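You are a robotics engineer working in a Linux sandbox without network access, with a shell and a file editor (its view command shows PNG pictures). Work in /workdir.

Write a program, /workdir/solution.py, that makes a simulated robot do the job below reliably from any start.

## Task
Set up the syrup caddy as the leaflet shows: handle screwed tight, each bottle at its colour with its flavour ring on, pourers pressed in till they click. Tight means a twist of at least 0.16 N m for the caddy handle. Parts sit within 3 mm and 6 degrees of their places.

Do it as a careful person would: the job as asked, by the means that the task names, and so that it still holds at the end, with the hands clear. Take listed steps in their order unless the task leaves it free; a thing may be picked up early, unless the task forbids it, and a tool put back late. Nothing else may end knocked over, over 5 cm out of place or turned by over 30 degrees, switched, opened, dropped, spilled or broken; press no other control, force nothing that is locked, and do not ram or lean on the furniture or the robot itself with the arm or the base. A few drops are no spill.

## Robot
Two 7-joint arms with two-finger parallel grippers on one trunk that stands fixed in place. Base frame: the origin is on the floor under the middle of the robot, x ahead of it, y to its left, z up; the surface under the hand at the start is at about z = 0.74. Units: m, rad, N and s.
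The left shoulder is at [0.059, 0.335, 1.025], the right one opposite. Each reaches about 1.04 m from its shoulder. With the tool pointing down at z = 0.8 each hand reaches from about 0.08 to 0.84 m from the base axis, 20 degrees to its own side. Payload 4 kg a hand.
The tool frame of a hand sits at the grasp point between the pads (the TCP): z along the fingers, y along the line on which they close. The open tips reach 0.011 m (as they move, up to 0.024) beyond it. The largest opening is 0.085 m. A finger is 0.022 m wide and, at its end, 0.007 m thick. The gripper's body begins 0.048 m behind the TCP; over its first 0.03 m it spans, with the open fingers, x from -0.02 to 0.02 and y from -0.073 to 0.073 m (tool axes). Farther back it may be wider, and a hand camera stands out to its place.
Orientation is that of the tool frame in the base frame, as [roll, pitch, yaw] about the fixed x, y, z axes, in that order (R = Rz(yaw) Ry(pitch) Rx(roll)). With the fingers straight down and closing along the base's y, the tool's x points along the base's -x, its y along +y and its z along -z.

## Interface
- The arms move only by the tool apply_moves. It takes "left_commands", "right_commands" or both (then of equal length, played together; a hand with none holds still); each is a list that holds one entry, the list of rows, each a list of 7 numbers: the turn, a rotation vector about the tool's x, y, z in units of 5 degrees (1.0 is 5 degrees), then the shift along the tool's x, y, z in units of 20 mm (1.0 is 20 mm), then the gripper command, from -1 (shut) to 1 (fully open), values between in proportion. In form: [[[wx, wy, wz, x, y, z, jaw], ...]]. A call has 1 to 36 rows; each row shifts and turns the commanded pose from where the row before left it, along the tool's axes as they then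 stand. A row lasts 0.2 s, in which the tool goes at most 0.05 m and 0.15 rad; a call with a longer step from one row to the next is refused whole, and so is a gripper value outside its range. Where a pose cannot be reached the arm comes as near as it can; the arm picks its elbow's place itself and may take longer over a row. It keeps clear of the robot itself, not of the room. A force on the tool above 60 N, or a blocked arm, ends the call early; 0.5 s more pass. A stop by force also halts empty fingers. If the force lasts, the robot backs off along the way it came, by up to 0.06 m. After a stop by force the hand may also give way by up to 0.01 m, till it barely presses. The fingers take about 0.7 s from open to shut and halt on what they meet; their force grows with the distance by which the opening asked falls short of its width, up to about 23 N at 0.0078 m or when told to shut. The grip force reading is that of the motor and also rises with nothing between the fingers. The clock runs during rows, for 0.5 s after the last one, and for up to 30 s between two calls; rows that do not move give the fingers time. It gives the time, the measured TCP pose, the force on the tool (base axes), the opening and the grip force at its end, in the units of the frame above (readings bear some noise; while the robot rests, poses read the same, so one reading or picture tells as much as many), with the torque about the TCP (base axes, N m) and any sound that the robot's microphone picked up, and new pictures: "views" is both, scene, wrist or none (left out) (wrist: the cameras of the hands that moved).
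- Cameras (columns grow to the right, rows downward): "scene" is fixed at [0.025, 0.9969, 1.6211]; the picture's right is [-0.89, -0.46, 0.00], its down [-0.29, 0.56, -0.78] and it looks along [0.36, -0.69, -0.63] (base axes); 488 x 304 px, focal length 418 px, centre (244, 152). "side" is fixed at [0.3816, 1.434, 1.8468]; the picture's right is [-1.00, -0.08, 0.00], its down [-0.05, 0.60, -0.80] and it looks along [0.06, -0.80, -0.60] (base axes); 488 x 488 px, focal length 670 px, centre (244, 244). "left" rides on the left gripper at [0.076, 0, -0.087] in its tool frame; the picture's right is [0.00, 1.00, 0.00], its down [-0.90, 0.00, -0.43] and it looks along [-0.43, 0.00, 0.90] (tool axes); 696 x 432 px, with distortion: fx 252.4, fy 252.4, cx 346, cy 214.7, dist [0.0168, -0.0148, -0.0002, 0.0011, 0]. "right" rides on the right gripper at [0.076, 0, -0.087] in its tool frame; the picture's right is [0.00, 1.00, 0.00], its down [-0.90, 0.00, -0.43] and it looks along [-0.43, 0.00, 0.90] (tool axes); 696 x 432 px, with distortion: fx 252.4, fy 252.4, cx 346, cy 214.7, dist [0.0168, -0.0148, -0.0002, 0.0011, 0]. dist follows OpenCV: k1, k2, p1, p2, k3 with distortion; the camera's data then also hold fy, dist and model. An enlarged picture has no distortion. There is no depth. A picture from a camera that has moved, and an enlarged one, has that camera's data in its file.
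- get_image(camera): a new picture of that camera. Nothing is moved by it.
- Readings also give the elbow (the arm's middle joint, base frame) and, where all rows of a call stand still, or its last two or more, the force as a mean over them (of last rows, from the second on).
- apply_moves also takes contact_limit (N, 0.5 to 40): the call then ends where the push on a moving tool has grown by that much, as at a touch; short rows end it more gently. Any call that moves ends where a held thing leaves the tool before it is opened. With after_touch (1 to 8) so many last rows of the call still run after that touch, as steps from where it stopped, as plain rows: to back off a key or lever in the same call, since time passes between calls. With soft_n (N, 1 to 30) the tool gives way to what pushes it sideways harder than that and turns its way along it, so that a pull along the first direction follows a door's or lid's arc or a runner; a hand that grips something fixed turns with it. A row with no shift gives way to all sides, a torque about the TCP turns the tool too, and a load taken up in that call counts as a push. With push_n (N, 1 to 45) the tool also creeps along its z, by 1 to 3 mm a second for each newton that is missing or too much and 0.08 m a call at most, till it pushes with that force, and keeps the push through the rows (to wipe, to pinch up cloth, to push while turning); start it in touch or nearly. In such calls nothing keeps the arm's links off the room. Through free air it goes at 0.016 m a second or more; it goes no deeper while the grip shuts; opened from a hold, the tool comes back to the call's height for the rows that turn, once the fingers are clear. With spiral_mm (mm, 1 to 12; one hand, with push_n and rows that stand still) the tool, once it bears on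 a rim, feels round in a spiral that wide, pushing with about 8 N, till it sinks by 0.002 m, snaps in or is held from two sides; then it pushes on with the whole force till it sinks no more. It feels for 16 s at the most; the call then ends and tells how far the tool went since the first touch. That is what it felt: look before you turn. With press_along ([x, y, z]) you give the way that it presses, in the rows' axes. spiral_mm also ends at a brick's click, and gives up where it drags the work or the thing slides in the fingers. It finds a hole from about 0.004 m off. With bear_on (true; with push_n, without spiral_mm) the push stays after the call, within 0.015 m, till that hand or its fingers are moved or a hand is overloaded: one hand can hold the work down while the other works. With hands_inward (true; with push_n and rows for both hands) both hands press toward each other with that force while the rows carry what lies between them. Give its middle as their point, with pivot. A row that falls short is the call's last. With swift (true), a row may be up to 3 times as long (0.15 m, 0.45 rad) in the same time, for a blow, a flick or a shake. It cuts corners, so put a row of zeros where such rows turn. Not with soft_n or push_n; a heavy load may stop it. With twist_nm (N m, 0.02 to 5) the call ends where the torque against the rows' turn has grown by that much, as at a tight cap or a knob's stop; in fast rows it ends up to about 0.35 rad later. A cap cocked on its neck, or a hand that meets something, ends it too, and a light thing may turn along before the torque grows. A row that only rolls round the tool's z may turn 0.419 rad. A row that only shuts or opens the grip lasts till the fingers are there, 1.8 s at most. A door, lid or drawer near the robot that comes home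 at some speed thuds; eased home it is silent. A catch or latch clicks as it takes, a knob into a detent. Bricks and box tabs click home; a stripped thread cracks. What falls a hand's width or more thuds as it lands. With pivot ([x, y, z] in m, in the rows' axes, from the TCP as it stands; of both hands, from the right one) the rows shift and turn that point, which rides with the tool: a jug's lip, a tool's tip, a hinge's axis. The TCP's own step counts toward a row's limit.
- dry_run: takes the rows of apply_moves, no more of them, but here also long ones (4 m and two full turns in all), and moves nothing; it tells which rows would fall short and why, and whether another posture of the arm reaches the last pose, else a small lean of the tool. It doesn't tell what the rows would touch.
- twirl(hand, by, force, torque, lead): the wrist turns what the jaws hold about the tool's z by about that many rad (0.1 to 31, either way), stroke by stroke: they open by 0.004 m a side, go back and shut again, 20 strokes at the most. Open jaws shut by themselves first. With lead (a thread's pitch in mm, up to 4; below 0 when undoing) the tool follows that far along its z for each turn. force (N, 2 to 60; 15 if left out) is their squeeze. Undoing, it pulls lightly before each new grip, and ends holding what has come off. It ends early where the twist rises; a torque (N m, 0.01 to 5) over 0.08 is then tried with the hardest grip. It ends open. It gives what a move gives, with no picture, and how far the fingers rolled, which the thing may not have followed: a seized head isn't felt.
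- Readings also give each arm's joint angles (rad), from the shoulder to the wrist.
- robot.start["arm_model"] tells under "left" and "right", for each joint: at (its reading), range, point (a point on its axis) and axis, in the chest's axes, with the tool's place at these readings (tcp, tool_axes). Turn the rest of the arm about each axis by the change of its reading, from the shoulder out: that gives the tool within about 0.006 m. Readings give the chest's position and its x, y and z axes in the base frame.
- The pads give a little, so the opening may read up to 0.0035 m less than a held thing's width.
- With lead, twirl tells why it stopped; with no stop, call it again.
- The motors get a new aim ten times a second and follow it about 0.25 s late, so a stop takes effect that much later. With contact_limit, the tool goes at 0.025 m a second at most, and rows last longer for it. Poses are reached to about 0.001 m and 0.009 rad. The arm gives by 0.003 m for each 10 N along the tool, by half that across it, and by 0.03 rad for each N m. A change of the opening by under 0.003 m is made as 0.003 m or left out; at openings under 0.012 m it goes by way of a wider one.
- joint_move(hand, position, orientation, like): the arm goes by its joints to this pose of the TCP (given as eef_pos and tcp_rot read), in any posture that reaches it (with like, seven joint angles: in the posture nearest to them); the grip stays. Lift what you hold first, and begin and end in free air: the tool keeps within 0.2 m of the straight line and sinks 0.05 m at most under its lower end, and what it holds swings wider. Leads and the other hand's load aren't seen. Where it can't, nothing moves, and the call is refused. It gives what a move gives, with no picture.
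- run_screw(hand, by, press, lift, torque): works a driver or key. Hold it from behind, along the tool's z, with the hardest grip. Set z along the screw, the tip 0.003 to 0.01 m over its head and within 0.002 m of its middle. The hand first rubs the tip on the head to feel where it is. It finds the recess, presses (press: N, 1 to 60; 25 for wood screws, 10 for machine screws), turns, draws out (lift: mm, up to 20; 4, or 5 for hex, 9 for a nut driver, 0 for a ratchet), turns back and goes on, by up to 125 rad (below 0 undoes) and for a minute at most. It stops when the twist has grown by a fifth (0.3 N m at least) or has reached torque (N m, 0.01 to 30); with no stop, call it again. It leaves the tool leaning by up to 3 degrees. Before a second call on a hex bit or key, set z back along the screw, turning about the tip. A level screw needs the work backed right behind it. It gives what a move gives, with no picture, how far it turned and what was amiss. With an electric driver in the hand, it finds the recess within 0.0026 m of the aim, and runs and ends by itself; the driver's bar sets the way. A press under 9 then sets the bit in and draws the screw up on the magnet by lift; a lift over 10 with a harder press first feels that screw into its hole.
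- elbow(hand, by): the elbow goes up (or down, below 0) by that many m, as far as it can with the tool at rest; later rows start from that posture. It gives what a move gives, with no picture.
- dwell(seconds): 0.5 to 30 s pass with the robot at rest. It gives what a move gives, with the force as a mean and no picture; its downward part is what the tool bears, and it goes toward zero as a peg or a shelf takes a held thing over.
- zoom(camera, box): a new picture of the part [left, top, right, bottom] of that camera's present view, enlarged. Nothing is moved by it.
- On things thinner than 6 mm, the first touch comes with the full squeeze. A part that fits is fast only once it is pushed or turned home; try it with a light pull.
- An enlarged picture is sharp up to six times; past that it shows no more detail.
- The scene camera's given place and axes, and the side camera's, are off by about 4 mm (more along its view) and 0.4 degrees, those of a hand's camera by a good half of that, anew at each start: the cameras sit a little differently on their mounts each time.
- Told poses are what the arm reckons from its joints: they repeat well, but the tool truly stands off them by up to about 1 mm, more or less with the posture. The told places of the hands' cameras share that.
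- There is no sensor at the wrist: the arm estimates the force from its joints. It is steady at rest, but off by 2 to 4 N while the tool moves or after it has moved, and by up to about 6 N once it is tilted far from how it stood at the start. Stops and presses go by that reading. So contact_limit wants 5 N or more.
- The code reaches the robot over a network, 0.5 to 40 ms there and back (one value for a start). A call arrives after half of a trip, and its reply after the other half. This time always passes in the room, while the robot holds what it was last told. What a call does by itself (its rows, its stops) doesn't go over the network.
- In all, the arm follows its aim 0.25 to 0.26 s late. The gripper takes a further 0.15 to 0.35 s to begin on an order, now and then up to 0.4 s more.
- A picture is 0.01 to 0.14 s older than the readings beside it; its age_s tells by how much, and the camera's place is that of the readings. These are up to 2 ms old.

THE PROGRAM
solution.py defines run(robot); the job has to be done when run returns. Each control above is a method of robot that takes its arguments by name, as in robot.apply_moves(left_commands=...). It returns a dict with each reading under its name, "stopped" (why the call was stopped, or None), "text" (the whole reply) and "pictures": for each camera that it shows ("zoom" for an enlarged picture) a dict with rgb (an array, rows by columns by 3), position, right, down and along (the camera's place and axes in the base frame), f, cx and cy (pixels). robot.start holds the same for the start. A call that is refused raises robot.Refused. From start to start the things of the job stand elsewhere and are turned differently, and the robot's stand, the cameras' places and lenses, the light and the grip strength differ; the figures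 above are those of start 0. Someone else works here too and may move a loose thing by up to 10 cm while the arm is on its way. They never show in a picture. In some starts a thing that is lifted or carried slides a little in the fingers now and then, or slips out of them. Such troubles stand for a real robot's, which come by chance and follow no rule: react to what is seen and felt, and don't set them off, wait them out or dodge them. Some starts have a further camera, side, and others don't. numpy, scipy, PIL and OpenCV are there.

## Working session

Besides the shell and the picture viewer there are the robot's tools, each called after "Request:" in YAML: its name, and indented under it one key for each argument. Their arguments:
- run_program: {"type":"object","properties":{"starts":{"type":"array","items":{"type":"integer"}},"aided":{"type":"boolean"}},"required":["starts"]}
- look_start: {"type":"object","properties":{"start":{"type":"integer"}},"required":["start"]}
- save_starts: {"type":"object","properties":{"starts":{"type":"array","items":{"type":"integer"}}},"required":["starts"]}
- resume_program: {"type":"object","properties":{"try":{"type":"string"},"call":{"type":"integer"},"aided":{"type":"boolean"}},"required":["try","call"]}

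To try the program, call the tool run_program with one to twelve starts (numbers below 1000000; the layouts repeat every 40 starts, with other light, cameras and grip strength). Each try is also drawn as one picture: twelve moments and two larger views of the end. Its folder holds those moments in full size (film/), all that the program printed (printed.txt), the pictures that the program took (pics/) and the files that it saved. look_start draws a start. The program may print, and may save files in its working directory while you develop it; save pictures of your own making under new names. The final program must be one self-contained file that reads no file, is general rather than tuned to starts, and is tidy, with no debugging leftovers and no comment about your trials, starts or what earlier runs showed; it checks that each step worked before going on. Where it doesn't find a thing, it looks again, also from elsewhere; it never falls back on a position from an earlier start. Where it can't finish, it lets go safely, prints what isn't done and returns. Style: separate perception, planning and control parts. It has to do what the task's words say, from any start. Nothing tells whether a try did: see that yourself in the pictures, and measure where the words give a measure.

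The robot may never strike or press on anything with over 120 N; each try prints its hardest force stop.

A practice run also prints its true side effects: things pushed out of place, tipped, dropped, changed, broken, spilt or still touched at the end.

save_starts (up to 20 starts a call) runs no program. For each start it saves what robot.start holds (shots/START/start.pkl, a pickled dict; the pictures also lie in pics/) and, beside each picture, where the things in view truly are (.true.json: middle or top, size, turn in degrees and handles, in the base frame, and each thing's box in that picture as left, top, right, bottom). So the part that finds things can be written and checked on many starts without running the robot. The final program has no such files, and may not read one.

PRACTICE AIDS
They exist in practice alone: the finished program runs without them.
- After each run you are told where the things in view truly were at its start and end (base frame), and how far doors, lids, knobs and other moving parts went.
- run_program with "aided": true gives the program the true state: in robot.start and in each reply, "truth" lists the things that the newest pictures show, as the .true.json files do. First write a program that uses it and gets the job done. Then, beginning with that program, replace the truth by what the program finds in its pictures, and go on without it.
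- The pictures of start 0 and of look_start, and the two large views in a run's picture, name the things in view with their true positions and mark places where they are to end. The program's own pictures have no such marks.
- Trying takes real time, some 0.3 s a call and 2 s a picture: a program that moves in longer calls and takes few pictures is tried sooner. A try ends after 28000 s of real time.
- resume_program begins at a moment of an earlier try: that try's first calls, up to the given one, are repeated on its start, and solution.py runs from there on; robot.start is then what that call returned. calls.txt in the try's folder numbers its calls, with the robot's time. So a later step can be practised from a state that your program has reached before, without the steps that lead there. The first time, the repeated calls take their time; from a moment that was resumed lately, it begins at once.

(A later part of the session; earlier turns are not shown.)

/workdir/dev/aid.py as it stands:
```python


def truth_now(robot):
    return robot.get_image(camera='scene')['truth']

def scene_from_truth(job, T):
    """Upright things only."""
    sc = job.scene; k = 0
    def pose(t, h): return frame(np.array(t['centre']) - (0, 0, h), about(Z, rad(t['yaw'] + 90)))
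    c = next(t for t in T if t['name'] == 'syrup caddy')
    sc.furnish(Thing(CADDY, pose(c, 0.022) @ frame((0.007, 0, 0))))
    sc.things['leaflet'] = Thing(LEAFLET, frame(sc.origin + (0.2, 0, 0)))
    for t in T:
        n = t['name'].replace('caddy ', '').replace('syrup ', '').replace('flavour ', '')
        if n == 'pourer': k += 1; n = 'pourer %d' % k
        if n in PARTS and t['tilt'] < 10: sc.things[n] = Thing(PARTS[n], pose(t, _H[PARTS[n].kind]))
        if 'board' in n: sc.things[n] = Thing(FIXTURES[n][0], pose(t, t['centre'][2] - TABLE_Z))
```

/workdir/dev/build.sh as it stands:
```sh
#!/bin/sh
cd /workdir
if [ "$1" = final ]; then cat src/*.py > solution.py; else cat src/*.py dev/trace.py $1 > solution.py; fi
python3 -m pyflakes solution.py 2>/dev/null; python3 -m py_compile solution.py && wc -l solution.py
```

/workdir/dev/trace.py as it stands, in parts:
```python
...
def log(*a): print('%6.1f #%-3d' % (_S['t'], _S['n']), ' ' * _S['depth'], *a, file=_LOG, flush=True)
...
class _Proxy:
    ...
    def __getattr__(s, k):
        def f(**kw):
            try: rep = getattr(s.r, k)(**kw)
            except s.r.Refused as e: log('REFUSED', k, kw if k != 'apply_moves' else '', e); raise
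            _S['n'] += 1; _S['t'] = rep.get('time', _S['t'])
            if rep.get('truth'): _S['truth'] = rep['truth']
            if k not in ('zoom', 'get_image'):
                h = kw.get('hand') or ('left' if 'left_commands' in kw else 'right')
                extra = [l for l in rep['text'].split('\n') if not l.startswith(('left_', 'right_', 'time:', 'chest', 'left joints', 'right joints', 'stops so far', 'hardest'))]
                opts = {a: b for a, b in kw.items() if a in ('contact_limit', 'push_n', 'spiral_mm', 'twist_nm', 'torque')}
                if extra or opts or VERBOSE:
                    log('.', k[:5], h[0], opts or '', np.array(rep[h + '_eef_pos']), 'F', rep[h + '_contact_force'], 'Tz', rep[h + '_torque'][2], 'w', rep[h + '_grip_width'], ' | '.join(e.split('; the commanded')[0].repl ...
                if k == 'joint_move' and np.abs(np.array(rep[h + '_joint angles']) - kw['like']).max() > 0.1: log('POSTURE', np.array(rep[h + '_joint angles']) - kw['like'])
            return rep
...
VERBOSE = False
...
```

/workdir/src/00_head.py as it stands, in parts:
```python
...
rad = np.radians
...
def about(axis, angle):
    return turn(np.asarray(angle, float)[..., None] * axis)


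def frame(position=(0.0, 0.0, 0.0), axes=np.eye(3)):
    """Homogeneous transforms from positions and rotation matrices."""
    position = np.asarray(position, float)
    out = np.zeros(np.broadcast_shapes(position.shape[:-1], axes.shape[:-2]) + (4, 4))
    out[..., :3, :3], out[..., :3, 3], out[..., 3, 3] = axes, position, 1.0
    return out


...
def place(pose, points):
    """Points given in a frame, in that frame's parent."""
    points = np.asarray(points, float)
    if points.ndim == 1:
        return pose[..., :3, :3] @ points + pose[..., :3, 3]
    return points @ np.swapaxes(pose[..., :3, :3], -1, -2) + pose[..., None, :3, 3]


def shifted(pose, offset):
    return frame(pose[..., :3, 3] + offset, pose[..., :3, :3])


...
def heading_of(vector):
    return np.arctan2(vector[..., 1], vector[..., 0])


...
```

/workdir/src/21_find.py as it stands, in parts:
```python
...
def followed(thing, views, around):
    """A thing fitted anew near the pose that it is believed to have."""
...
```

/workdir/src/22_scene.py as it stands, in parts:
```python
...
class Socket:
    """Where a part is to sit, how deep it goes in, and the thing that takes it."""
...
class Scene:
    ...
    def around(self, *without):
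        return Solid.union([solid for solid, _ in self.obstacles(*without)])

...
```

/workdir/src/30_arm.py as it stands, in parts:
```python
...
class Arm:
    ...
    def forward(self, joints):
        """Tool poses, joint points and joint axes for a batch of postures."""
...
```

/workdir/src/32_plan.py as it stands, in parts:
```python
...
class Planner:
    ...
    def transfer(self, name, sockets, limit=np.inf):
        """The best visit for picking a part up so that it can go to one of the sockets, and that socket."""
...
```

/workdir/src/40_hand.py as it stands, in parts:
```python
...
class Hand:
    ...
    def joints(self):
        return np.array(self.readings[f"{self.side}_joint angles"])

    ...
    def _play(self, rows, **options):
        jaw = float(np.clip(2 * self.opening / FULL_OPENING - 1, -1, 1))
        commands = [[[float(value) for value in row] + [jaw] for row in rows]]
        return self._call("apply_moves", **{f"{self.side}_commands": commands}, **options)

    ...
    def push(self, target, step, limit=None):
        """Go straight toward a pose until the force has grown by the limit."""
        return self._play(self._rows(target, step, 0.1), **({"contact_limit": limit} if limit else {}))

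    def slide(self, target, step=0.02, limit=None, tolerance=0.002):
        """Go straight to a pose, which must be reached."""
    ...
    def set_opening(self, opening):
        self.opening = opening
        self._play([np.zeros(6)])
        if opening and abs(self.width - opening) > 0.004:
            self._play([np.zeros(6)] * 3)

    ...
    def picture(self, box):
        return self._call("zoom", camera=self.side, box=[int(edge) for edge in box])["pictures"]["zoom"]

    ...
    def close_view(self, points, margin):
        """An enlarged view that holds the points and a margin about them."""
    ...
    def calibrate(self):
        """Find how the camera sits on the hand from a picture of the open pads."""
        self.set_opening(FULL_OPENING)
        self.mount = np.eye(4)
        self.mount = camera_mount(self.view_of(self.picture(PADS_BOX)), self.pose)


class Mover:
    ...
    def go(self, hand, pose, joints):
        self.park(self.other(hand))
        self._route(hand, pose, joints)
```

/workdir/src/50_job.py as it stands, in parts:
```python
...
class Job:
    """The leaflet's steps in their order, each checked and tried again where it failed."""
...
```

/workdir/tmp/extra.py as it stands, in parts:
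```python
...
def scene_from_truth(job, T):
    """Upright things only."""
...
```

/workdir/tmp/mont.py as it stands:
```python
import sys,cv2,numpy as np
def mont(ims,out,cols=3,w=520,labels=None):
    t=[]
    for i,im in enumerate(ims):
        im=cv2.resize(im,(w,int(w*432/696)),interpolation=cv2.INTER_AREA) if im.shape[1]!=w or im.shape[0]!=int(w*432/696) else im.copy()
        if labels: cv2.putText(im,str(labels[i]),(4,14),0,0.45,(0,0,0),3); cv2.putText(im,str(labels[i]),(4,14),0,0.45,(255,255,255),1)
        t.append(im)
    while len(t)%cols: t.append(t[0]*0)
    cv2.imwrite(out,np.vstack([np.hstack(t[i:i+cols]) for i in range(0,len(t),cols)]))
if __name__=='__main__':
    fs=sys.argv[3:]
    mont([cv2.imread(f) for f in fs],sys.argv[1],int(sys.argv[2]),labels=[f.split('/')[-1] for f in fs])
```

```bash
cd /workdir; for s in 19 0; do grep -E "TRIAL|shut|up  |spiral|heard" runs/015_start$s/log.txt | cut -c14-190 | sed 's/board //; s/pourer/P/'; echo; done
```

```text
TRIAL 0.008 0 0 0 miss [ 0.3 -0.3 -0.2] [0.564, -0.178, 0.754] y-84.0 t0 top[0.74, 0.769] P [0.61, -0.092, 0.788] t0
   shut 0.0253 [-1.5, -1.3, 1.3] [0.564, -0.178, 0.754] y-84.0 t0 top[0.74, 0.769] P [0.61, -0.092, 0.789] t0
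   up   0.0248 [2.0, 0.2, -0.9] [0.566, -0.177, 0.754] y-84.0 t0 top[0.74, 0.769] P [0.61, -0.092, 0.819] t1
TRIAL 0.004 0 0 0 miss [0.5 0.2 0.7] [0.566, -0.177, 0.754] y-84.0 t0 top[0.74, 0.769] P [0.611, -0.091, 0.788] t0
   shut 0.0248 [2.6, -0.7, 1.0] [0.566, -0.177, 0.754] y-84.0 t0 top[0.74, 0.769] P [0.612, -0.09, 0.788] t0
   up   0.0248 [-0.7, -1.2, -2.5] [0.566, -0.177, 0.754] y-84.0 t0 top[0.74, 0.769] P [0.612, -0.09, 0.817] t0
TRIAL 0.004 0 0.0015 0 miss [-0.5  0.2  0.2] [0.566, -0.177, 0.754] y-84.0 t0 top[0.74, 0.769] P [0.612, -0.09, 0.788] t0
   shut 0.0245 [0.8, 0.0, -0.4] [0.566, -0.176, 0.754] y-84.0 t0 top[0.74, 0.769] P [0.614, -0.089, 0.788] t0
   up   0.0245 [0.5, -0.1, -2.3] [0.566, -0.176, 0.754] y-84.0 t0 top[0.74, 0.769] P [0.614, -0.089, 0.819] t0
TRIAL 0.004 0 -0.0015 0 miss [-0.7 -0.5  0.1] [0.566, -0.176, 0.754] y-84.0 t0 top[0.74, 0.769] P [0.613, -0.09, 0.788] t0
   shut 0.0245 [1.8, -1.4, -1.3] [0.566, -0.176, 0.754] y-84.0 t0 top[0.74, 0.769] P [0.612, -0.09, 0.788] t0
   up   0.0245 [2.1, -0.6, -0.8] [0.566, -0.176, 0.754] y-84.0 t0 top[0.74, 0.769] P [0.612, -0.09, 0.818] t0
TRIAL 0.004 0.0015 0 0 miss [ 0.   0.3 -0. ] [0.566, -0.176, 0.754] y-84.0 t0 top[0.74, 0.769] P [0.612, -0.09, 0.788] t0
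   shut 0.0245 [1.6, -0.2, 0.4] [0.566, -0.176, 0.754] y-84.0 t0 top[0.74, 0.769] P [0.614, -0.089, 0.788] t1
   up   0.0245 [1.3, -0.9, -0.1] [0.566, -0.176, 0.754] y-84.0 t0 top[0.74, 0.769] P [0.614, -0.089, 0.819] t1
TRIAL 0.008 0 0.0015 0 miss [-0.6  0.2 -0.2] [0.566, -0.176, 0.754] y-84.0 t0 top[0.74, 0.769] P [0.613, -0.09, 0.788] t0
   shut 0.0293 [-3.8, -0.7, 0.2] [0.567, -0.176, 0.754] y-84.0 t0 top[0.74, 0.769] P [0.614, -0.089, 0.788] t0
   up   0.0293 [2.9, 0.9, -2.0] [0.568, -0.175, 0.754] y-84.0 t0 top[0.74, 0.769] P [0.615, -0.088, 0.818] t0
TRIAL 0.008 0 -0.0015 0 miss [-0.1  0.1 -0.1] [0.568, -0.175, 0.754] y-84.0 t0 top[0.74, 0.769] P [0.614, -0.089, 0.788] t0
   shut 0.0253 [5.4, 2.0, 0.8] [0.568, -0.175, 0.754] y-84.0 t0 top[0.74, 0.769] P [0.614, -0.089, 0.788] t0
   up   0.0245 [0.6, -0.8, -1.8] [0.568, -0.175, 0.754] y-83.0 t0 top[0.74, 0.769] P [0.613, -0.089, 0.818] t1
TRIAL 0.008 0.0015 0 0 miss [-0.4 -0.2 -0.3] [0.568, -0.175, 0.754] y-83.0 t0 top[0.74, 0.769] P [0.614, -0.088, 0.788] t0
   shut 0.0253 [-0.8, -0.1, -0.3] [0.568, -0.175, 0.754] y-84.0 t0 top[0.74, 0.769] P [0.614, -0.088, 0.788] t0
   up   0.0245 [-0.1, -0.1, -1.3] [0.571, -0.173, 0.754] y-83.0 t0 top[0.74, 0.769] P [0.615, -0.087, 0.819] t1
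TRIAL 0.004 0 0.003 0 miss [ 0.7 -0.6  0.8] [0.571, -0.173, 0.754] y-83.0 t0 top[0.74, 0.769] P [0.615, -0.087, 0.788] t0
   shut 0.0245 [1.1, -1.1, -0.7] [0.571, -0.173, 0.754] y-83.0 t0 top[0.74, 0.769] P [0.619, -0.085, 0.788] t0
   up   0.0245 [0.2, -0.3, -1.4] [0.571, -0.173, 0.754] y-83.0 t0 top[0.74, 0.769] P [0.618, -0.085, 0.818] t0
TRIAL 0.004 0 -0.003 0 miss [-0.  -0.1  0.5] [0.571, -0.173, 0.754] y-83.0 t0 top[0.74, 0.769] P [0.617, -0.085, 0.788] t0
   shut 0.0245 [2.5, -0.6, 0.2] [0.571, -0.173, 0.754] y-83.0 t0 top[0.74, 0.769] P [0.616, -0.087, 0.788] t0
   up   0.0245 [1.5, 1.8, -2.1] [0.571, -0.173, 0.754] y-83.0 t0 top[0.74, 0.769] P [0.616, -0.087, 0.819] t0
TRIAL 0.004 0 0.003 1 miss [-0.2  0.1  1.1] [0.571, -0.173, 0.754] y-83.0 t0 top[0.74, 0.769] P [0.616, -0.087, 0.788] t0
   shut 0.0245 [-0.2, -0.6, 1.4] [0.572, -0.172, 0.754] y-84.0 t0 top[0.74, 0.769] P [0.62, -0.085, 0.789] t0
   up   0.0245 [0.6, 1.3, -1.0] [0.572, -0.172, 0.754] y-84.0 t0 top[0.74, 0.769] P [0.619, -0.085, 0.819] t0
TRIAL 0.004 0 -0.003 1 miss [ 0.2 -0.2 -0. ] [0.572, -0.172, 0.754] y-84.0 t0 top[0.74, 0.769] P [0.618, -0.085, 0.788] t0
   shut 0.0245 [1.3, -0.8, -1.7] [0.572, -0.172, 0.754] y-84.0 t0 top[0.74, 0.769] P [0.616, -0.087, 0.788] t1
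   up   0.0245 [0.2, -0.5, -1.5] [0.572, -0.172, 0.754] y-84.0 t0 top[0.74, 0.769] P [0.617, -0.087, 0.818] t1
TRIAL 0.002 0 0.003 0 miss [ 0.7  0.5 -0.1] [0.572, -0.172, 0.754] y-84.0 t0 top[0.74, 0.769] P [0.617, -0.086, 0.788] t0
   shut 0.0245 [0.8, -0.4, 1.8] [0.573, -0.171, 0.754] y-84.0 t0 top[0.74, 0.769] P [0.621, -0.084, 0.788] t0
   up   0.0245 [1.4, 1.4, -1.3] [0.573, -0.171, 0.754] y-84.0 t0 top[0.74, 0.769] P [0.621, -0.083, 0.818] t0
. apply r {'push_n': 7, 'spiral_mm': 4} [ 0.6125 -0.0774  0.7959] F [-2.4, -4.8, 6.6] Tz -0.03 w 0.0245 the right tool went since the first touch: [-0.0073, 0.006, 0.0]
TRIAL 0.002 0 -0.003 0 miss [ 0.4 -0.6  0.1] [0.57, -0.165, 0.754] y-83.0 t0 top[0.74, 0.769] P [0.614, -0.077, 0.788] t0
   shut 0.0245 [2.4, -1.3, -0.3] [0.569, -0.165, 0.754] y-83.0 t0 top[0.74, 0.769] P [0.612, -0.079, 0.788] t0
   up   0.0245 [2.3, 0.0, -1.6] [0.569, -0.165, 0.754] y-83.0 t0 top[0.74, 0.769] P [0.611, -0.079, 0.818] t0

TRIAL 0.008 0 0 0 miss [-0.2  0.3  0.3] [0.575, -0.168, 0.754] y-90.0 t0 top[0.74, 0.769] P [0.63, -0.141, 0.788] t0
   shut 0.0262 [-1.1, -1.7, 0.0] [0.576, -0.167, 0.754] y-90.0 t0 top[0.74, 0.769] P [0.631, -0.14, 0.789] t2
   up   0.0251 [0.0, -0.6, -1.9] [0.579, -0.166, 0.754] y-90.0 t0 top[0.74, 0.769] P [0.632, -0.139, 0.818] t2
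TRIAL 0.004 0 0 0 miss [ 0.3 -0.3  0.8] [0.579, -0.166, 0.754] y-90.0 t0 top[0.74, 0.769] P [0.633, -0.14, 0.788] t0
   shut 0.0251 [0.2, 0.4, -1.6] [0.579, -0.166, 0.754] y-90.0 t0 top[0.74, 0.769] P [0.633, -0.139, 0.788] t0
   up   0.0251 [0.0, -0.4, -0.3] [0.579, -0.166, 0.754] y-90.0 t0 top[0.74, 0.769] P [0.634, -0.14, 0.819] t0
TRIAL 0.004 0 0.0015 0 miss [-0.2 -0.8  0.9] [0.579, -0.166, 0.754] y-90.0 t0 top[0.74, 0.769] P [0.633, -0.139, 0.788] t0
   shut 0.0251 [1.2, 1.0, -0.3] [0.579, -0.166, 0.754] y-90.0 t0 top[0.74, 0.769] P [0.635, -0.138, 0.788] t0
   up   0.0251 [0.7, 1.6, -1.4] [0.579, -0.166, 0.754] y-90.0 t0 top[0.74, 0.769] P [0.635, -0.137, 0.818] t0
TRIAL 0.004 0 -0.0015 0 miss [ 0.2 -0.3  0.3] [0.579, -0.166, 0.754] y-90.0 t0 top[0.74, 0.769] P [0.635, -0.138, 0.788] t0
   shut 0.0251 [-0.4, -0.2, -0.1] [0.579, -0.166, 0.754] y-90.0 t0 top[0.74, 0.769] P [0.635, -0.138, 0.788] t1
   up   0.0251 [1.1, 0.2, -2.0] [0.579, -0.166, 0.754] y-90.0 t0 top[0.74, 0.769] P [0.634, -0.138, 0.818] t1
TRIAL 0.004 0.0015 0 0 miss [ 0.4 -0.1 -0.6] [0.579, -0.166, 0.754] y-90.0 t0 top[0.74, 0.769] P [0.635, -0.138, 0.788] t0
   shut 0.0251 [-0.1, -0.4, -0.1] [0.58, -0.165, 0.754] y-90.0 t0 top[0.74, 0.769] P [0.636, -0.137, 0.788] t0
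   up   0.0251 [-0.1, -0.4, -1.7] [0.58, -0.165, 0.754] y-90.0 t0 top[0.74, 0.769] P [0.636, -0.137, 0.818] t0
TRIAL 0.008 0 0.0015 0 miss [ 0.1 -0.5  0.9] [0.58, -0.165, 0.754] y-90.0 t0 top[0.74, 0.769] P [0.636, -0.137, 0.788] t0
   shut 0.0258 [-1.4, -1.4, -0.4] [0.581, -0.164, 0.754] y-90.0 t0 top[0.74, 0.769] P [0.636, -0.137, 0.788] t1
   up   0.0247 [0.4, -0.4, -1.4] [0.584, -0.163, 0.754] y-90.0 t0 top[0.74, 0.769] P [0.637, -0.136, 0.818] t1
TRIAL 0.008 0 -0.0015 0 miss [-0.4 -0.8 -0.2] [0.584, -0.163, 0.754] y-90.0 t0 top[0.74, 0.769] P [0.638, -0.136, 0.788] t0
   shut 0.0255 [2.3, 0.8, 1.2] [0.583, -0.164, 0.754] y-90.0 t0 top[0.74, 0.769] P [0.638, -0.136, 0.789] t0
   up   0.0247 [2.0, -0.6, -2.2] [0.581, -0.165, 0.754] y-90.0 t0 top[0.74, 0.769] P [0.637, -0.137, 0.819] t0
TRIAL 0.008 0.0015 0 0 miss [ 0.4 -0.  -0.2] [0.581, -0.165, 0.754] y-90.0 t0 top[0.74, 0.769] P [0.637, -0.137, 0.788] t0
   shut 0.0258 [-2.0, -3.2, -0.5] [0.582, -0.165, 0.754] y-89.0 t0 top[0.74, 0.769] P [0.637, -0.137, 0.788] t0
   up   0.0247 [-0.5, 0.4, -2.1] [0.585, -0.163, 0.754] y-89.0 t0 top[0.74, 0.769] P [0.638, -0.136, 0.818] t1
TRIAL 0.004 0 0.003 0 miss [0.3 0.8 0.3] [0.585, -0.163, 0.754] y-89.0 t0 top[0.74, 0.769] P [0.639, -0.136, 0.788] t0
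   shut 0.0251 [-1.5, -1.7, 1.4] [0.586, -0.162, 0.754] y-89.0 t0 top[0.74, 0.769] P [0.643, -0.133, 0.788] t0
   up   0.0251 [0.3, 0.5, -2.3] [0.588, -0.161, 0.754] y-89.0 t0 top[0.74, 0.769] P [0.643, -0.132, 0.818] t0
TRIAL 0.004 0 -0.003 0 miss [-0.4 -0.2  0.2] [0.588, -0.161, 0.754] y-89.0 t0 top[0.74, 0.769] P [0.643, -0.133, 0.788] t0
   shut 0.0251 [0.6, 0.8, 0.6] [0.588, -0.161, 0.754] y-89.0 t0 top[0.74, 0.769] P [0.642, -0.134, 0.788] t1
   up   0.0251 [-0.1, 0.6, -2.2] [0.588, -0.161, 0.754] y-89.0 t0 top[0.74, 0.769] P [0.642, -0.134, 0.817] t1
TRIAL 0.004 0 0.003 1 miss [0.2 0.1 0.1] [0.588, -0.161, 0.754] y-89.0 t0 top[0.74, 0.769] P [0.641, -0.134, 0.788] t0
   shut 0.0251 [-2.2, -0.1, 2.3] [0.589, -0.16, 0.754] y-89.0 t0 top[0.74, 0.769] P [0.645, -0.131, 0.788] t0
   up   0.0251 [-0.6, 0.6, -2.2] [0.589, -0.16, 0.754] y-89.0 t0 top[0.74, 0.769] P [0.645, -0.131, 0.818] t0
TRIAL 0.004 0 -0.003 1 miss [0.2 0.1 0.5] [0.589, -0.16, 0.754] y-89.0 t0 top[0.74, 0.769] P [0.645, -0.131, 0.788] t0
   shut 0.0251 [1.6, -0.8, -0.1] [0.589, -0.16, 0.754] y-89.0 t0 top[0.74, 0.769] P [0.644, -0.132, 0.789] t1
   up   0.0251 [-0.5, 0.1, -0.9] [0.589, -0.16, 0.754] y-89.0 t0 top[0.74, 0.769] P [0.644, -0.133, 0.819] t1
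TRIAL 0.002 0 0.003 0 miss [ 0.1  0.4 -0. ] [0.589, -0.16, 0.754] y-89.0 t0 top[0.74, 0.769] P [0.643, -0.132, 0.788] t0
   shut 0.0251 [-0.9, -1.0, 0.1] [0.591, -0.159, 0.754] y-89.0 t0 top[0.74, 0.769] P [0.647, -0.129, 0.788] t0
   up   0.0251 [-0.8, 1.6, -1.9] [0.59, -0.158, 0.754] y-89.0 t0 top[0.74, 0.769] P [0.647, -0.129, 0.818] t0
. apply r {'push_n': 7, 'spiral_mm': 4} [ 0.6463 -0.1341  0.7969] F [0.0, 4.8, 4.6] Tz 0.2 w 0.0251 the right tool went since the first touch: [-0.0024, -0.0021, -0.0002]
TRIAL 0.002 0 -0.003 0 miss [-0.2 -0.   0.4] [0.59, -0.157, 0.754] y-90.0 t0 top[0.74, 0.769] P [0.644, -0.13, 0.788] t0
   shut 0.0251 [0.8, 0.8, -0.3] [0.589, -0.157, 0.754] y-90.0 t0 top[0.74, 0.769] P [0.643, -0.131, 0.788] t0
   up   0.0251 [0.8, 0.8, -1.9] [0.589, -0.157, 0.754] y-90.0 t0 top[0.74, 0.769] P [0.644, -0.131, 0.818] t0
```

```bash
cd /workdir; grep -E "TRIAL|shut|up  " runs/015_start19/log.txt | cut -c1-50 | sed -n '1,6p;16,18p'; ls runs/015_start19/pics | head -30 | tr '\n' ' '; sed -n 1,16p runs/015_start19/calls.txt | cut -c1-120
```

```text
  15.2 #11   TRIAL 0.008 0 0 0 miss [ 0.3 -0.3 -0.
  16.6 #14      shut 0.0253 [-1.5, -1.3, 1.3] boar
  18.1 #17      up   0.0248 [2.0, 0.2, -0.9] board
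  26.9 #26   TRIAL 0.004 0 0 0 miss [0.5 0.2 0.7] 
  28.6 #29      shut 0.0248 [2.6, -0.7, 1.0] board
  29.9 #32      up   0.0248 [-0.7, -1.2, -2.5] boa
  72.8 #86   TRIAL 0.008 0 0.0015 0 miss [-0.6  0.
  74.1 #89      shut 0.0293 [-3.8, -0.7, 0.2] boar
  75.5 #92      up   0.0293 [2.9, 0.9, -2.0] board
000_left.json 000_left.png 000_right.json 000_right.png 000_scene.json 000_scene.png 000_side.json 000_side.png 002_zoom.json 002_zoom.png 007_zoom.json 007_zoom.png 012_scene.json 012_scene.png 013_right.json 013_right.png 015_scene.json 015_scene.png 016_right.json 016_right.png 018_scene.json 018_scene.png 019_right.json 019_right.png 025_zoom.json 025_zoom.png 028_scene.json 028_scene.png 029_right.json 029_right.png 1 1.3 s apply_moves
2 1.3 s zoom
3 3.1 s apply_moves
4 7.5 s joint_move
5 11.4 s joint_move
6 11.4 s zoom
7 12.6 s apply_moves
8 13.3 s apply_moves
9 15.2 s apply_moves
10 15.3 s get_image
11 15.3 s get_image
12 16.6 s apply_moves
13 16.6 s get_image
14 16.6 s get_image
15 18.1 s apply_moves
16 18.1 s get_image
```

```bash
cd /workdir; ls runs/015_start19/pics | grep right.png | sed -n '4p;7p;19p' ; python3 - <<'EOF'
import sys,glob,cv2; sys.path.insert(0,'/workdir/tmp')
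from mont import mont
fs=sorted(glob.glob('/workdir/runs/015_start19/pics/*right.png'))
ims=[cv2.resize(cv2.imread(fs[i])[150:330,250:450],None,fx=2.5,fy=2.5,interpolation=cv2.INTER_CUBIC) for i in (3,6,18)]
mont(ims,'/workdir/tmp/m.png',3,500,labels=['0.0248 bite8','0.0248 bite4','0.0293 bite8'])
EOF
```

```text
019_right.png
035_right.png
099_right.png
```

View /workdir/tmp/m.png

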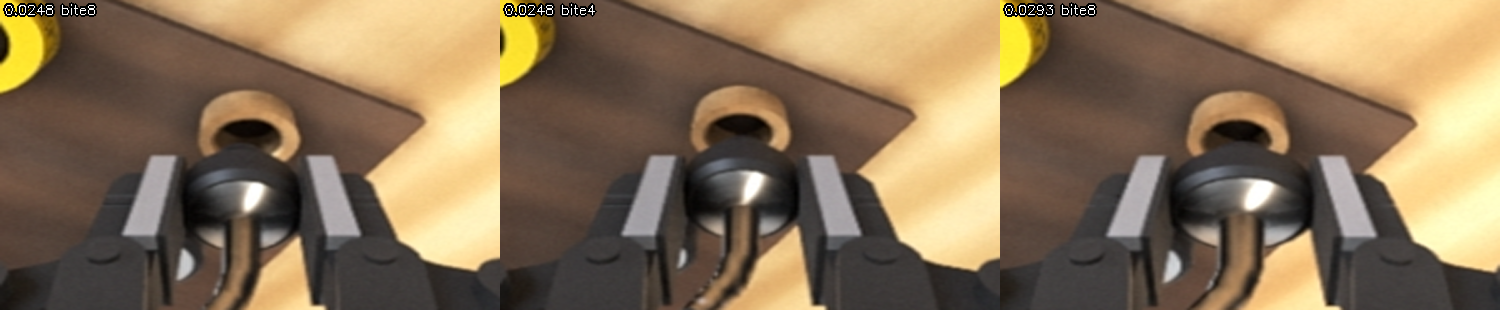

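```bash
cd /workdir; cat > dev/exp2.py <<'EOF'


def _run(robot):
    job = Job(robot)
    hand = job.hands['right']; hand.calibrate()
    T = robot.start['truth']; scene_from_truth(job, T); sc = job.scene
    name = 'pourer 1'
    def state():
        p = min((t for t in robot.get_image(camera='right')['truth'] if t['name'] == 'pourer'), key=lambda t: np.linalg.norm(np.array(t['centre'][:2]) - hand.pose[:2, 3]))
        return '%s y%s t%s' % (p['centre'], p['yaw'], p['tilt'])
    visit, _ = job.planner.transfer(name, [Socket(frame((0.47, -0.05, 0.8)))])
    hand.set_opening(0.042); job.mover.go(hand, visit.outer, visit.joints)
    above = shifted(visit.pose, visit.rise * Z); believed0 = sc.things[name].pose[:3, 3].copy()
    hand.slide(above, tolerance=0.001)
    believed = sc.things[name]
    found = followed(believed, [hand.close_view(place(believed.pose, believed.model.hull), 0.012)], sc.around(name))
    base = shifted(visit.pose, found.pose[:3, 3] - believed0)
    log(hand.joints, np.degrees(heading_of(base[:3, 1])))
    way = -np.sign(hand.joints[6]) * np.sign(job.planner.arms['right'].forward(hand.joints[None])[2][0, 6, 2])
    for spin in (0, 15, 30, 45, 60, 75, 90):
        out = []
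        for bite in (-0.002, 0.001, 0.004, 0.007, 0.010, 0.013):
            pose = shifted(frame(base[:3, 3], about(Z, rad(spin) * way) @ base[:3, :3]), (0.008 - bite) * Z)
            hand.slide(pose, 0.01)
            hand.set_opening(0.0); w = hand.width
            out.append('%.1f:%.1f' % ((0.008 + base[2, 3] - hand.pose[2, 3]) * 1e3, w * 1e3))
            if bite in (0.004, 0.01) and spin in (0, 60): hand.picture([250, 190, 450, 314])
            hand.set_opening(0.042)
        log('SWEEP closing heading %.0f' % np.degrees(heading_of(hand.pose[:3, 1])), ' '.join(out), state())
    hand.slide(shifted(hand.pose, 0.05 * Z))
EOF
cat dev/aid.py dev/exp2.py > tmp/extra.py; dev/build.sh tmp/extra.py; grep -h -A12 "> put" runs/013_start19/log.txt | grep -E "apply r.*w 0.0(2|3)" | grep -oE "w 0.0[0-9]+" | sort | uniq -c
```

```text
2094 solution.py
     27 w 0.0293
      6 w 0.03
```

Request:
run_program:
  starts: [19]
  aided: true

```text
start 19: the program ran to its end; ended at 161 s after 145 calls; force stops 0; side effects: none; picture: runs/016_start19/film.png
truly, at the start (base frame, m): grape syrup bottle middle [0.684, 0.215, 0.798], turned -91.0 degrees; grape flavour ring middle [0.46, -0.131, 0.758], turned 155.0 degrees; mint syrup bottle middle [0.52, 0.422, 0.809], turned 164.0 degrees; mint flavour ring middle [0.55, -0.261, 0.758], turned -84.0 degrees; lemon syrup bottle middle [0.61, 0.427, 0.809], turned -90.0 degrees; lemon flavour ring middle [0.533, -0.1, 0.758], turned -84.0 degrees; cherry syrup bottle middle [0.535, 0.288, 0.809], turned -52.0 degrees; cherry flavour ring middle [0.44, -0.249, 0.747], turned -113.0 degrees; caddy handle middle [0.551, 0.361, 0.831], turned -90.0 degrees; pourer middle [0.61, -0.092, 0.788],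 turned -84.0 degrees; pourer middle [0.615, -0.145, 0.788], turned -84.0 degrees; pourer middle [0.621, -0.199, 0.788], turned -84.0 degrees; pourer middle [0.61, -0.266, 0.788], turned -34.0 degrees; pourer board middle [0.564, -0.178, 0.754], turned -84.0 degrees; syrup caddy middle [0.53, 0.1, 0.762], turned -90.0 degrees; bottle board middle [0.551, 0.361, 0.752], turned -90.0 degrees
truly, at the end (base frame, m): grape syrup bottle middle [0.684, 0.215, 0.798], turned -91.0 degrees; grape flavour ring middle [0.46, -0.131, 0.758], turned 155.0 degrees; mint syrup bottle middle [0.52, 0.422, 0.809], turned 164.0 degrees; mint flavour ring middle [0.55, -0.26, 0.758], turned -84.0 degrees; lemon syrup bottle middle [0.61, 0.427, 0.809], turned -90.0 degrees; lemon flavour ring middle [0.533, -0.099, 0.758], turned -84.0 degrees; cherry syrup bottle middle [0.535, 0.288, 0.809], turned -52.0 degrees; cherry flavour ring middle [0.44, -0.249, 0.747], turned -113.0 degrees; caddy handle middle [0.551, 0.361, 0.831], turned -90.0 degrees; pourer middle [0.609, -0.091, 0.788], turned -88.0 degrees; pourer middle [0.615, -0.144, 0.788], turned -84.0 degrees; pourer middle [0.621, -0.198, 0.788], turned -84.0 degrees; pourer middle [0.609, -0.265, 0.787], turned -34.0 degrees; pourer board middle [0.563, -0.177, 0.754], turned -84.0 degrees; syrup caddy middle [0.53, 0.1, 0.762], turned -90.0 degrees; syrup caddy leaflet middle [0.857, 0.131, 0.873], turned -87.0 degrees
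```

```bash
cd /workdir; grep -E "SWEEP" runs/016_start19/log.txt | cut -c14-190; python3 - <<'EOF'
import sys,glob,cv2; sys.path.insert(0,'/workdir/tmp')
from mont import mont
fs=sorted(glob.glob('/workdir/runs/016_start19/pics/*zoom.png'))[2:]
mont([cv2.imread(f) for f in fs],'/workdir/tmp/m.png',2,560,labels=['s0 b4','s0 b10','s60 b4','s60 b10'])
EOF
```

```text
SWEEP closing heading 36 -2.9:24.8 0.6:24.8 3.4:24.8 5.8:24.8 10.1:25.3 12.8:25.3 [0.611, -0.091, 0.788] y-87.0 t0
SWEEP closing heading 21 -2.5:24.8 1.0:24.8 3.9:24.8 6.2:24.8 9.5:25.5 12.3:25.5 [0.611, -0.091, 0.788] y-84.0 t0
SWEEP closing heading 6 -2.5:25.3 1.1:24.8 3.3:24.8 5.5:24.8 10.3:26.0 12.5:26.0 [0.61, -0.091, 0.788] y-82.0 t0
SWEEP closing heading -9 -2.0:24.8 1.1:24.8 3.3:24.8 5.8:25.3 9.4:25.3 12.4:25.3 [0.61, -0.091, 0.788] y-87.0 t0
SWEEP closing heading -24 -4.9:23.5 0.7:24.8 4.0:24.8 5.7:24.8 9.6:25.5 13.2:25.5 [0.61, -0.091, 0.788] y-86.0 t0
SWEEP closing heading -39 -2.8:25.3 0.9:24.8 4.2:24.8 5.5:25.3 10.2:26.0 13.4:26.0 [0.609, -0.091, 0.788] y-88.0 t0
SWEEP closing heading -54 -2.6:24.5 0.6:24.5 3.8:24.5 5.7:24.5 9.4:25.3 13.2:25.3 [0.609, -0.091, 0.788] y-88.0 t0
```

View /workdir/tmp/m.png

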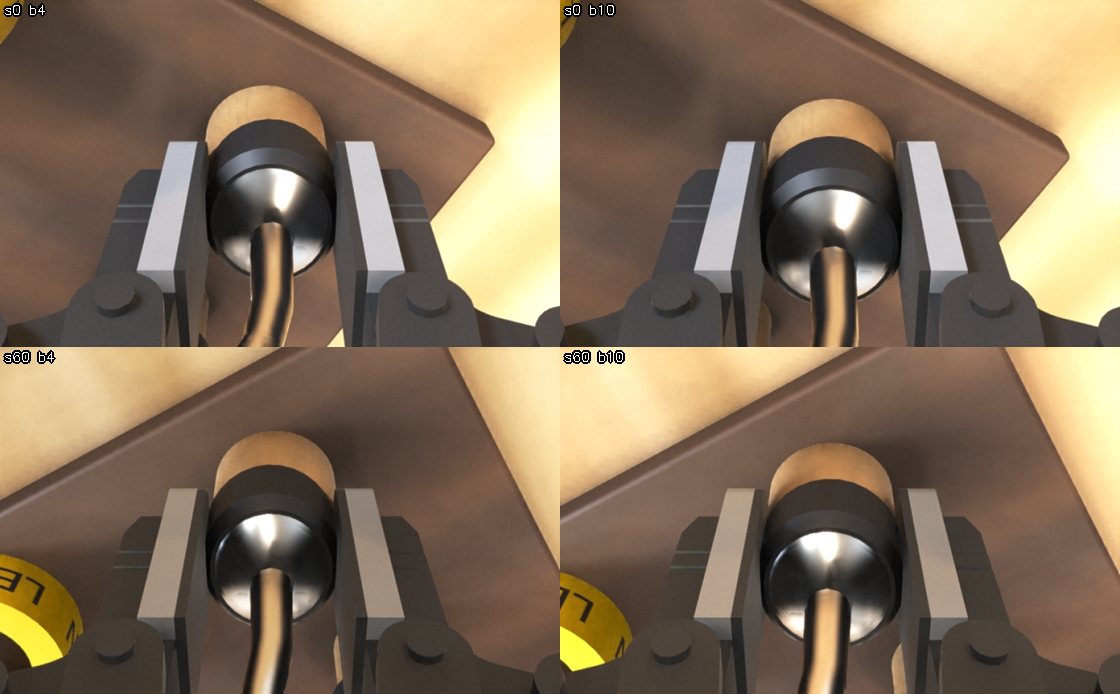

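```bash
cd /workdir; sed -i "s/'w', rep\[h + '_grip_width'\],/'w', rep[h + '_grip_width'], rep[h + '_grip_force'],/" dev/trace.py; cat > dev/exp3.py <<'EOF'


def _run(robot):
    global VERBOSE
    job = Job(robot)
    hand = job.hands['right']; hand.calibrate()
    T = robot.start['truth']; scene_from_truth(job, T); sc = job.scene
    name = 'pourer 1'
    def w(): return '%.1f/%.0f' % (hand.width * 1e3, hand.readings['right_grip_force'])
    visit, _ = job.planner.transfer(name, [Socket(frame((0.47, -0.05, 0.8)))])
    hand.set_opening(0.042); job.mover.go(hand, visit.outer, visit.joints)
    above = shifted(visit.pose, visit.rise * Z); believed0 = sc.things[name].pose[:3, 3].copy()
    hand.slide(above, tolerance=0.001)
    believed = sc.things[name]
    found = followed(believed, [hand.close_view(place(believed.pose, believed.model.hull), 0.012)], sc.around(name))
    base = shifted(visit.pose, found.pose[:3, 3] - believed0)
    for spin in (-90, -105, -120, -135):
      for bite, limit, ask in ((0.004, None, 0), (0.004, 7, 0), (0.008, None, 0), (0.008, 7, 0), (0.004, 7, 0.026), (0.004, 7, 0.023), (0.004, 7, 0.02)):
            pose = shifted(frame(base[:3, 3], about(Z, rad(spin)) @ base[:3, :3]), (0.008 - bite) * Z)
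            hand.slide(shifted(pose, 0.006 * Z), 0.01); hand.push(pose, 0.005, limit)
            hand.opening = ask; hand._play([np.zeros(6)]); out = [w()]
            hand._play([np.zeros(6)] * 5); out.append(w())
            hand.push(shifted(pose, 0.005 * Z), 0.005); out.append(w())
            hand.push(pose, 0.005, 7); out.append(w())
            log('SWEEP heading %.0f' % np.degrees(heading_of(hand.pose[:3, 1])), bite, limit, ask, ' '.join(out))
            hand.set_opening(0.042)
    hand.slide(shifted(hand.pose, 0.05 * Z))
EOF
cat dev/aid.py dev/exp3.py > tmp/extra.py; dev/build.sh tmp/extra.py; grep -B1 SWEEP runs/016_start19/log.txt | head -2 | cut -c1-150
```

```text
2091 solution.py
  11.3 #6    [ 0.4    0.841 -0.012  1.161  0.007  1.14   1.787] 36.00000000000002
  33.9 #27   SWEEP closing heading 36 -2.9:24.8 0.6:24.8 3.4:24.8 5.8:24.8 10.1:25.3 12.8:25.3 [0.611, -0.091, 0.788] y-87.0 t0
```

Request:
run_program:
  starts: [19]
  aided: true

```text
start 19: the program ran to its end; ended at 220 s after 202 calls; force stops 0; side effects: none; picture: runs/017_start19/film.png
truly, at the start (base frame, m): grape syrup bottle middle [0.684, 0.215, 0.798], turned -91.0 degrees; grape flavour ring middle [0.46, -0.131, 0.758], turned 155.0 degrees; mint syrup bottle middle [0.52, 0.422, 0.809], turned 164.0 degrees; mint flavour ring middle [0.55, -0.261, 0.758], turned -84.0 degrees; lemon syrup bottle middle [0.61, 0.427, 0.809], turned -90.0 degrees; lemon flavour ring middle [0.533, -0.1, 0.758], turned -84.0 degrees; cherry syrup bottle middle [0.535, 0.288, 0.809], turned -52.0 degrees; cherry flavour ring middle [0.44, -0.249, 0.747], turned -113.0 degrees; caddy handle middle [0.551, 0.361, 0.831], turned -90.0 degrees; pourer middle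 [0.61, -0.092, 0.788], turned -84.0 degrees; pourer middle [0.615, -0.145, 0.788], turned -84.0 degrees; pourer middle [0.621, -0.199, 0.788], turned -84.0 degrees; pourer middle [0.61, -0.266, 0.788], turned -34.0 degrees; pourer board middle [0.564, -0.178, 0.754], turned -84.0 degrees; syrup caddy middle [0.53, 0.1, 0.762], turned -90.0 degrees; bottle board middle [0.551, 0.361, 0.752], turned -90.0 degrees
truly, at the end (base frame, m): grape syrup bottle middle [0.684, 0.215, 0.798], turned -91.0 degrees; grape flavour ring middle [0.465, -0.133, 0.758], turned 156.0 degrees; mint syrup bottle middle [0.52, 0.422, 0.809], turned 164.0 degrees; mint flavour ring middle [0.558, -0.261, 0.758], turned -83.0 degrees; lemon syrup bottle middle [0.61, 0.427, 0.809], turned -90.0 degrees; lemon flavour ring middle [0.538, -0.1, 0.758], turned -82.0 degrees; cherry syrup bottle middle [0.535, 0.288, 0.809], turned -52.0 degrees; cherry flavour ring middle [0.44, -0.249, 0.747], turned -113.0 degrees; caddy handle middle [0.551, 0.361, 0.831], turned -90.0 degrees; pourer middle [0.613, -0.091, 0.788], turned -88.0 degrees; pourer middle [0.62, -0.144, 0.788], turned -72.0 degrees; pourer middle [0.628, -0.197, 0.788], turned -82.0 degrees; pourer middle [0.618, -0.265, 0.787], turned -33.0 degrees; pourer board middle [0.57, -0.178, 0.754], turned -83.0 degrees; syrup caddy middle [0.53, 0.1, 0.762], turned -90.0 degrees; syrup caddy leaflet middle [0.857, 0.131, 0.873], turned -87.0 degrees
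```

```bash
cd /workdir; grep -E "SWEEP" runs/017_start19/log.txt | cut -c20-190
```

```text
heading -54 0.004 None 0 24.8/40 24.8/40 24.8/40 24.8/40
heading -54 0.004 7 0 24.8/40 24.8/40 24.8/40 24.8/40
heading -54 0.008 None 0 25.3/40 25.3/40 25.3/39 25.3/40
heading -54 0.008 7 0 25.3/40 25.3/40 24.8/40 25.3/40
heading -54 0.004 7 0.026 27.2/4 27.2/4 27.2/4 27.2/5
heading -54 0.004 7 0.023 26.0/10 26.0/10 26.0/10 26.0/10
heading -54 0.004 7 0.02 25.3/19 25.3/20 25.3/19 25.3/20
heading -69 0.004 None 0 24.8/40 24.8/40 24.8/40 24.8/40
heading -69 0.004 7 0 24.8/39 24.8/40 24.8/40 24.8/39
heading -69 0.008 None 0 25.5/40 25.5/40 25.5/40 25.5/40
heading -69 0.008 7 0 25.5/40 25.5/39 25.5/40 25.5/40
heading -69 0.004 7 0.026 28.0/4 28.0/4 28.0/4 28.0/4
heading -69 0.004 7 0.023 26.5/10 26.5/10 26.5/11 26.5/10
heading -69 0.004 7 0.02 25.5/20 25.5/19 25.5/19 25.5/19
heading -84 0.004 None 0 24.8/40 24.8/40 24.8/40 24.8/40
heading -84 0.004 7 0 24.8/40 24.8/40 24.8/40 24.8/40
heading -84 0.008 None 0 26.0/40 26.0/40 26.0/39 26.0/40
heading -84 0.008 7 0 26.0/40 26.0/40 26.0/40 26.0/40
heading -84 0.004 7 0.026 27.5/5 27.5/4 27.5/5 27.5/4
heading -84 0.004 7 0.023 26.5/10 26.5/10 26.5/10 26.5/10
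heading -84 0.004 7 0.02 25.5/19 25.5/19 25.5/19 25.5/19
heading -99 0.004 None 0 24.8/40 24.8/40 24.8/39 24.8/39
heading -99 0.004 7 0 24.5/40 24.5/40 24.5/39 24.5/39
heading -99 0.008 None 0 25.3/41 25.3/40 25.3/40 25.3/40
heading -99 0.008 7 0 25.3/40 25.3/40 25.3/39 25.3/40
heading -99 0.004 7 0.026 27.5/4 27.5/4 27.5/4 27.5/5
heading -99 0.004 7 0.023 26.0/10 26.0/9 26.0/10 26.0/10
heading -99 0.004 7 0.02 25.3/19 25.3/19 25.3/19 25.3/20
```

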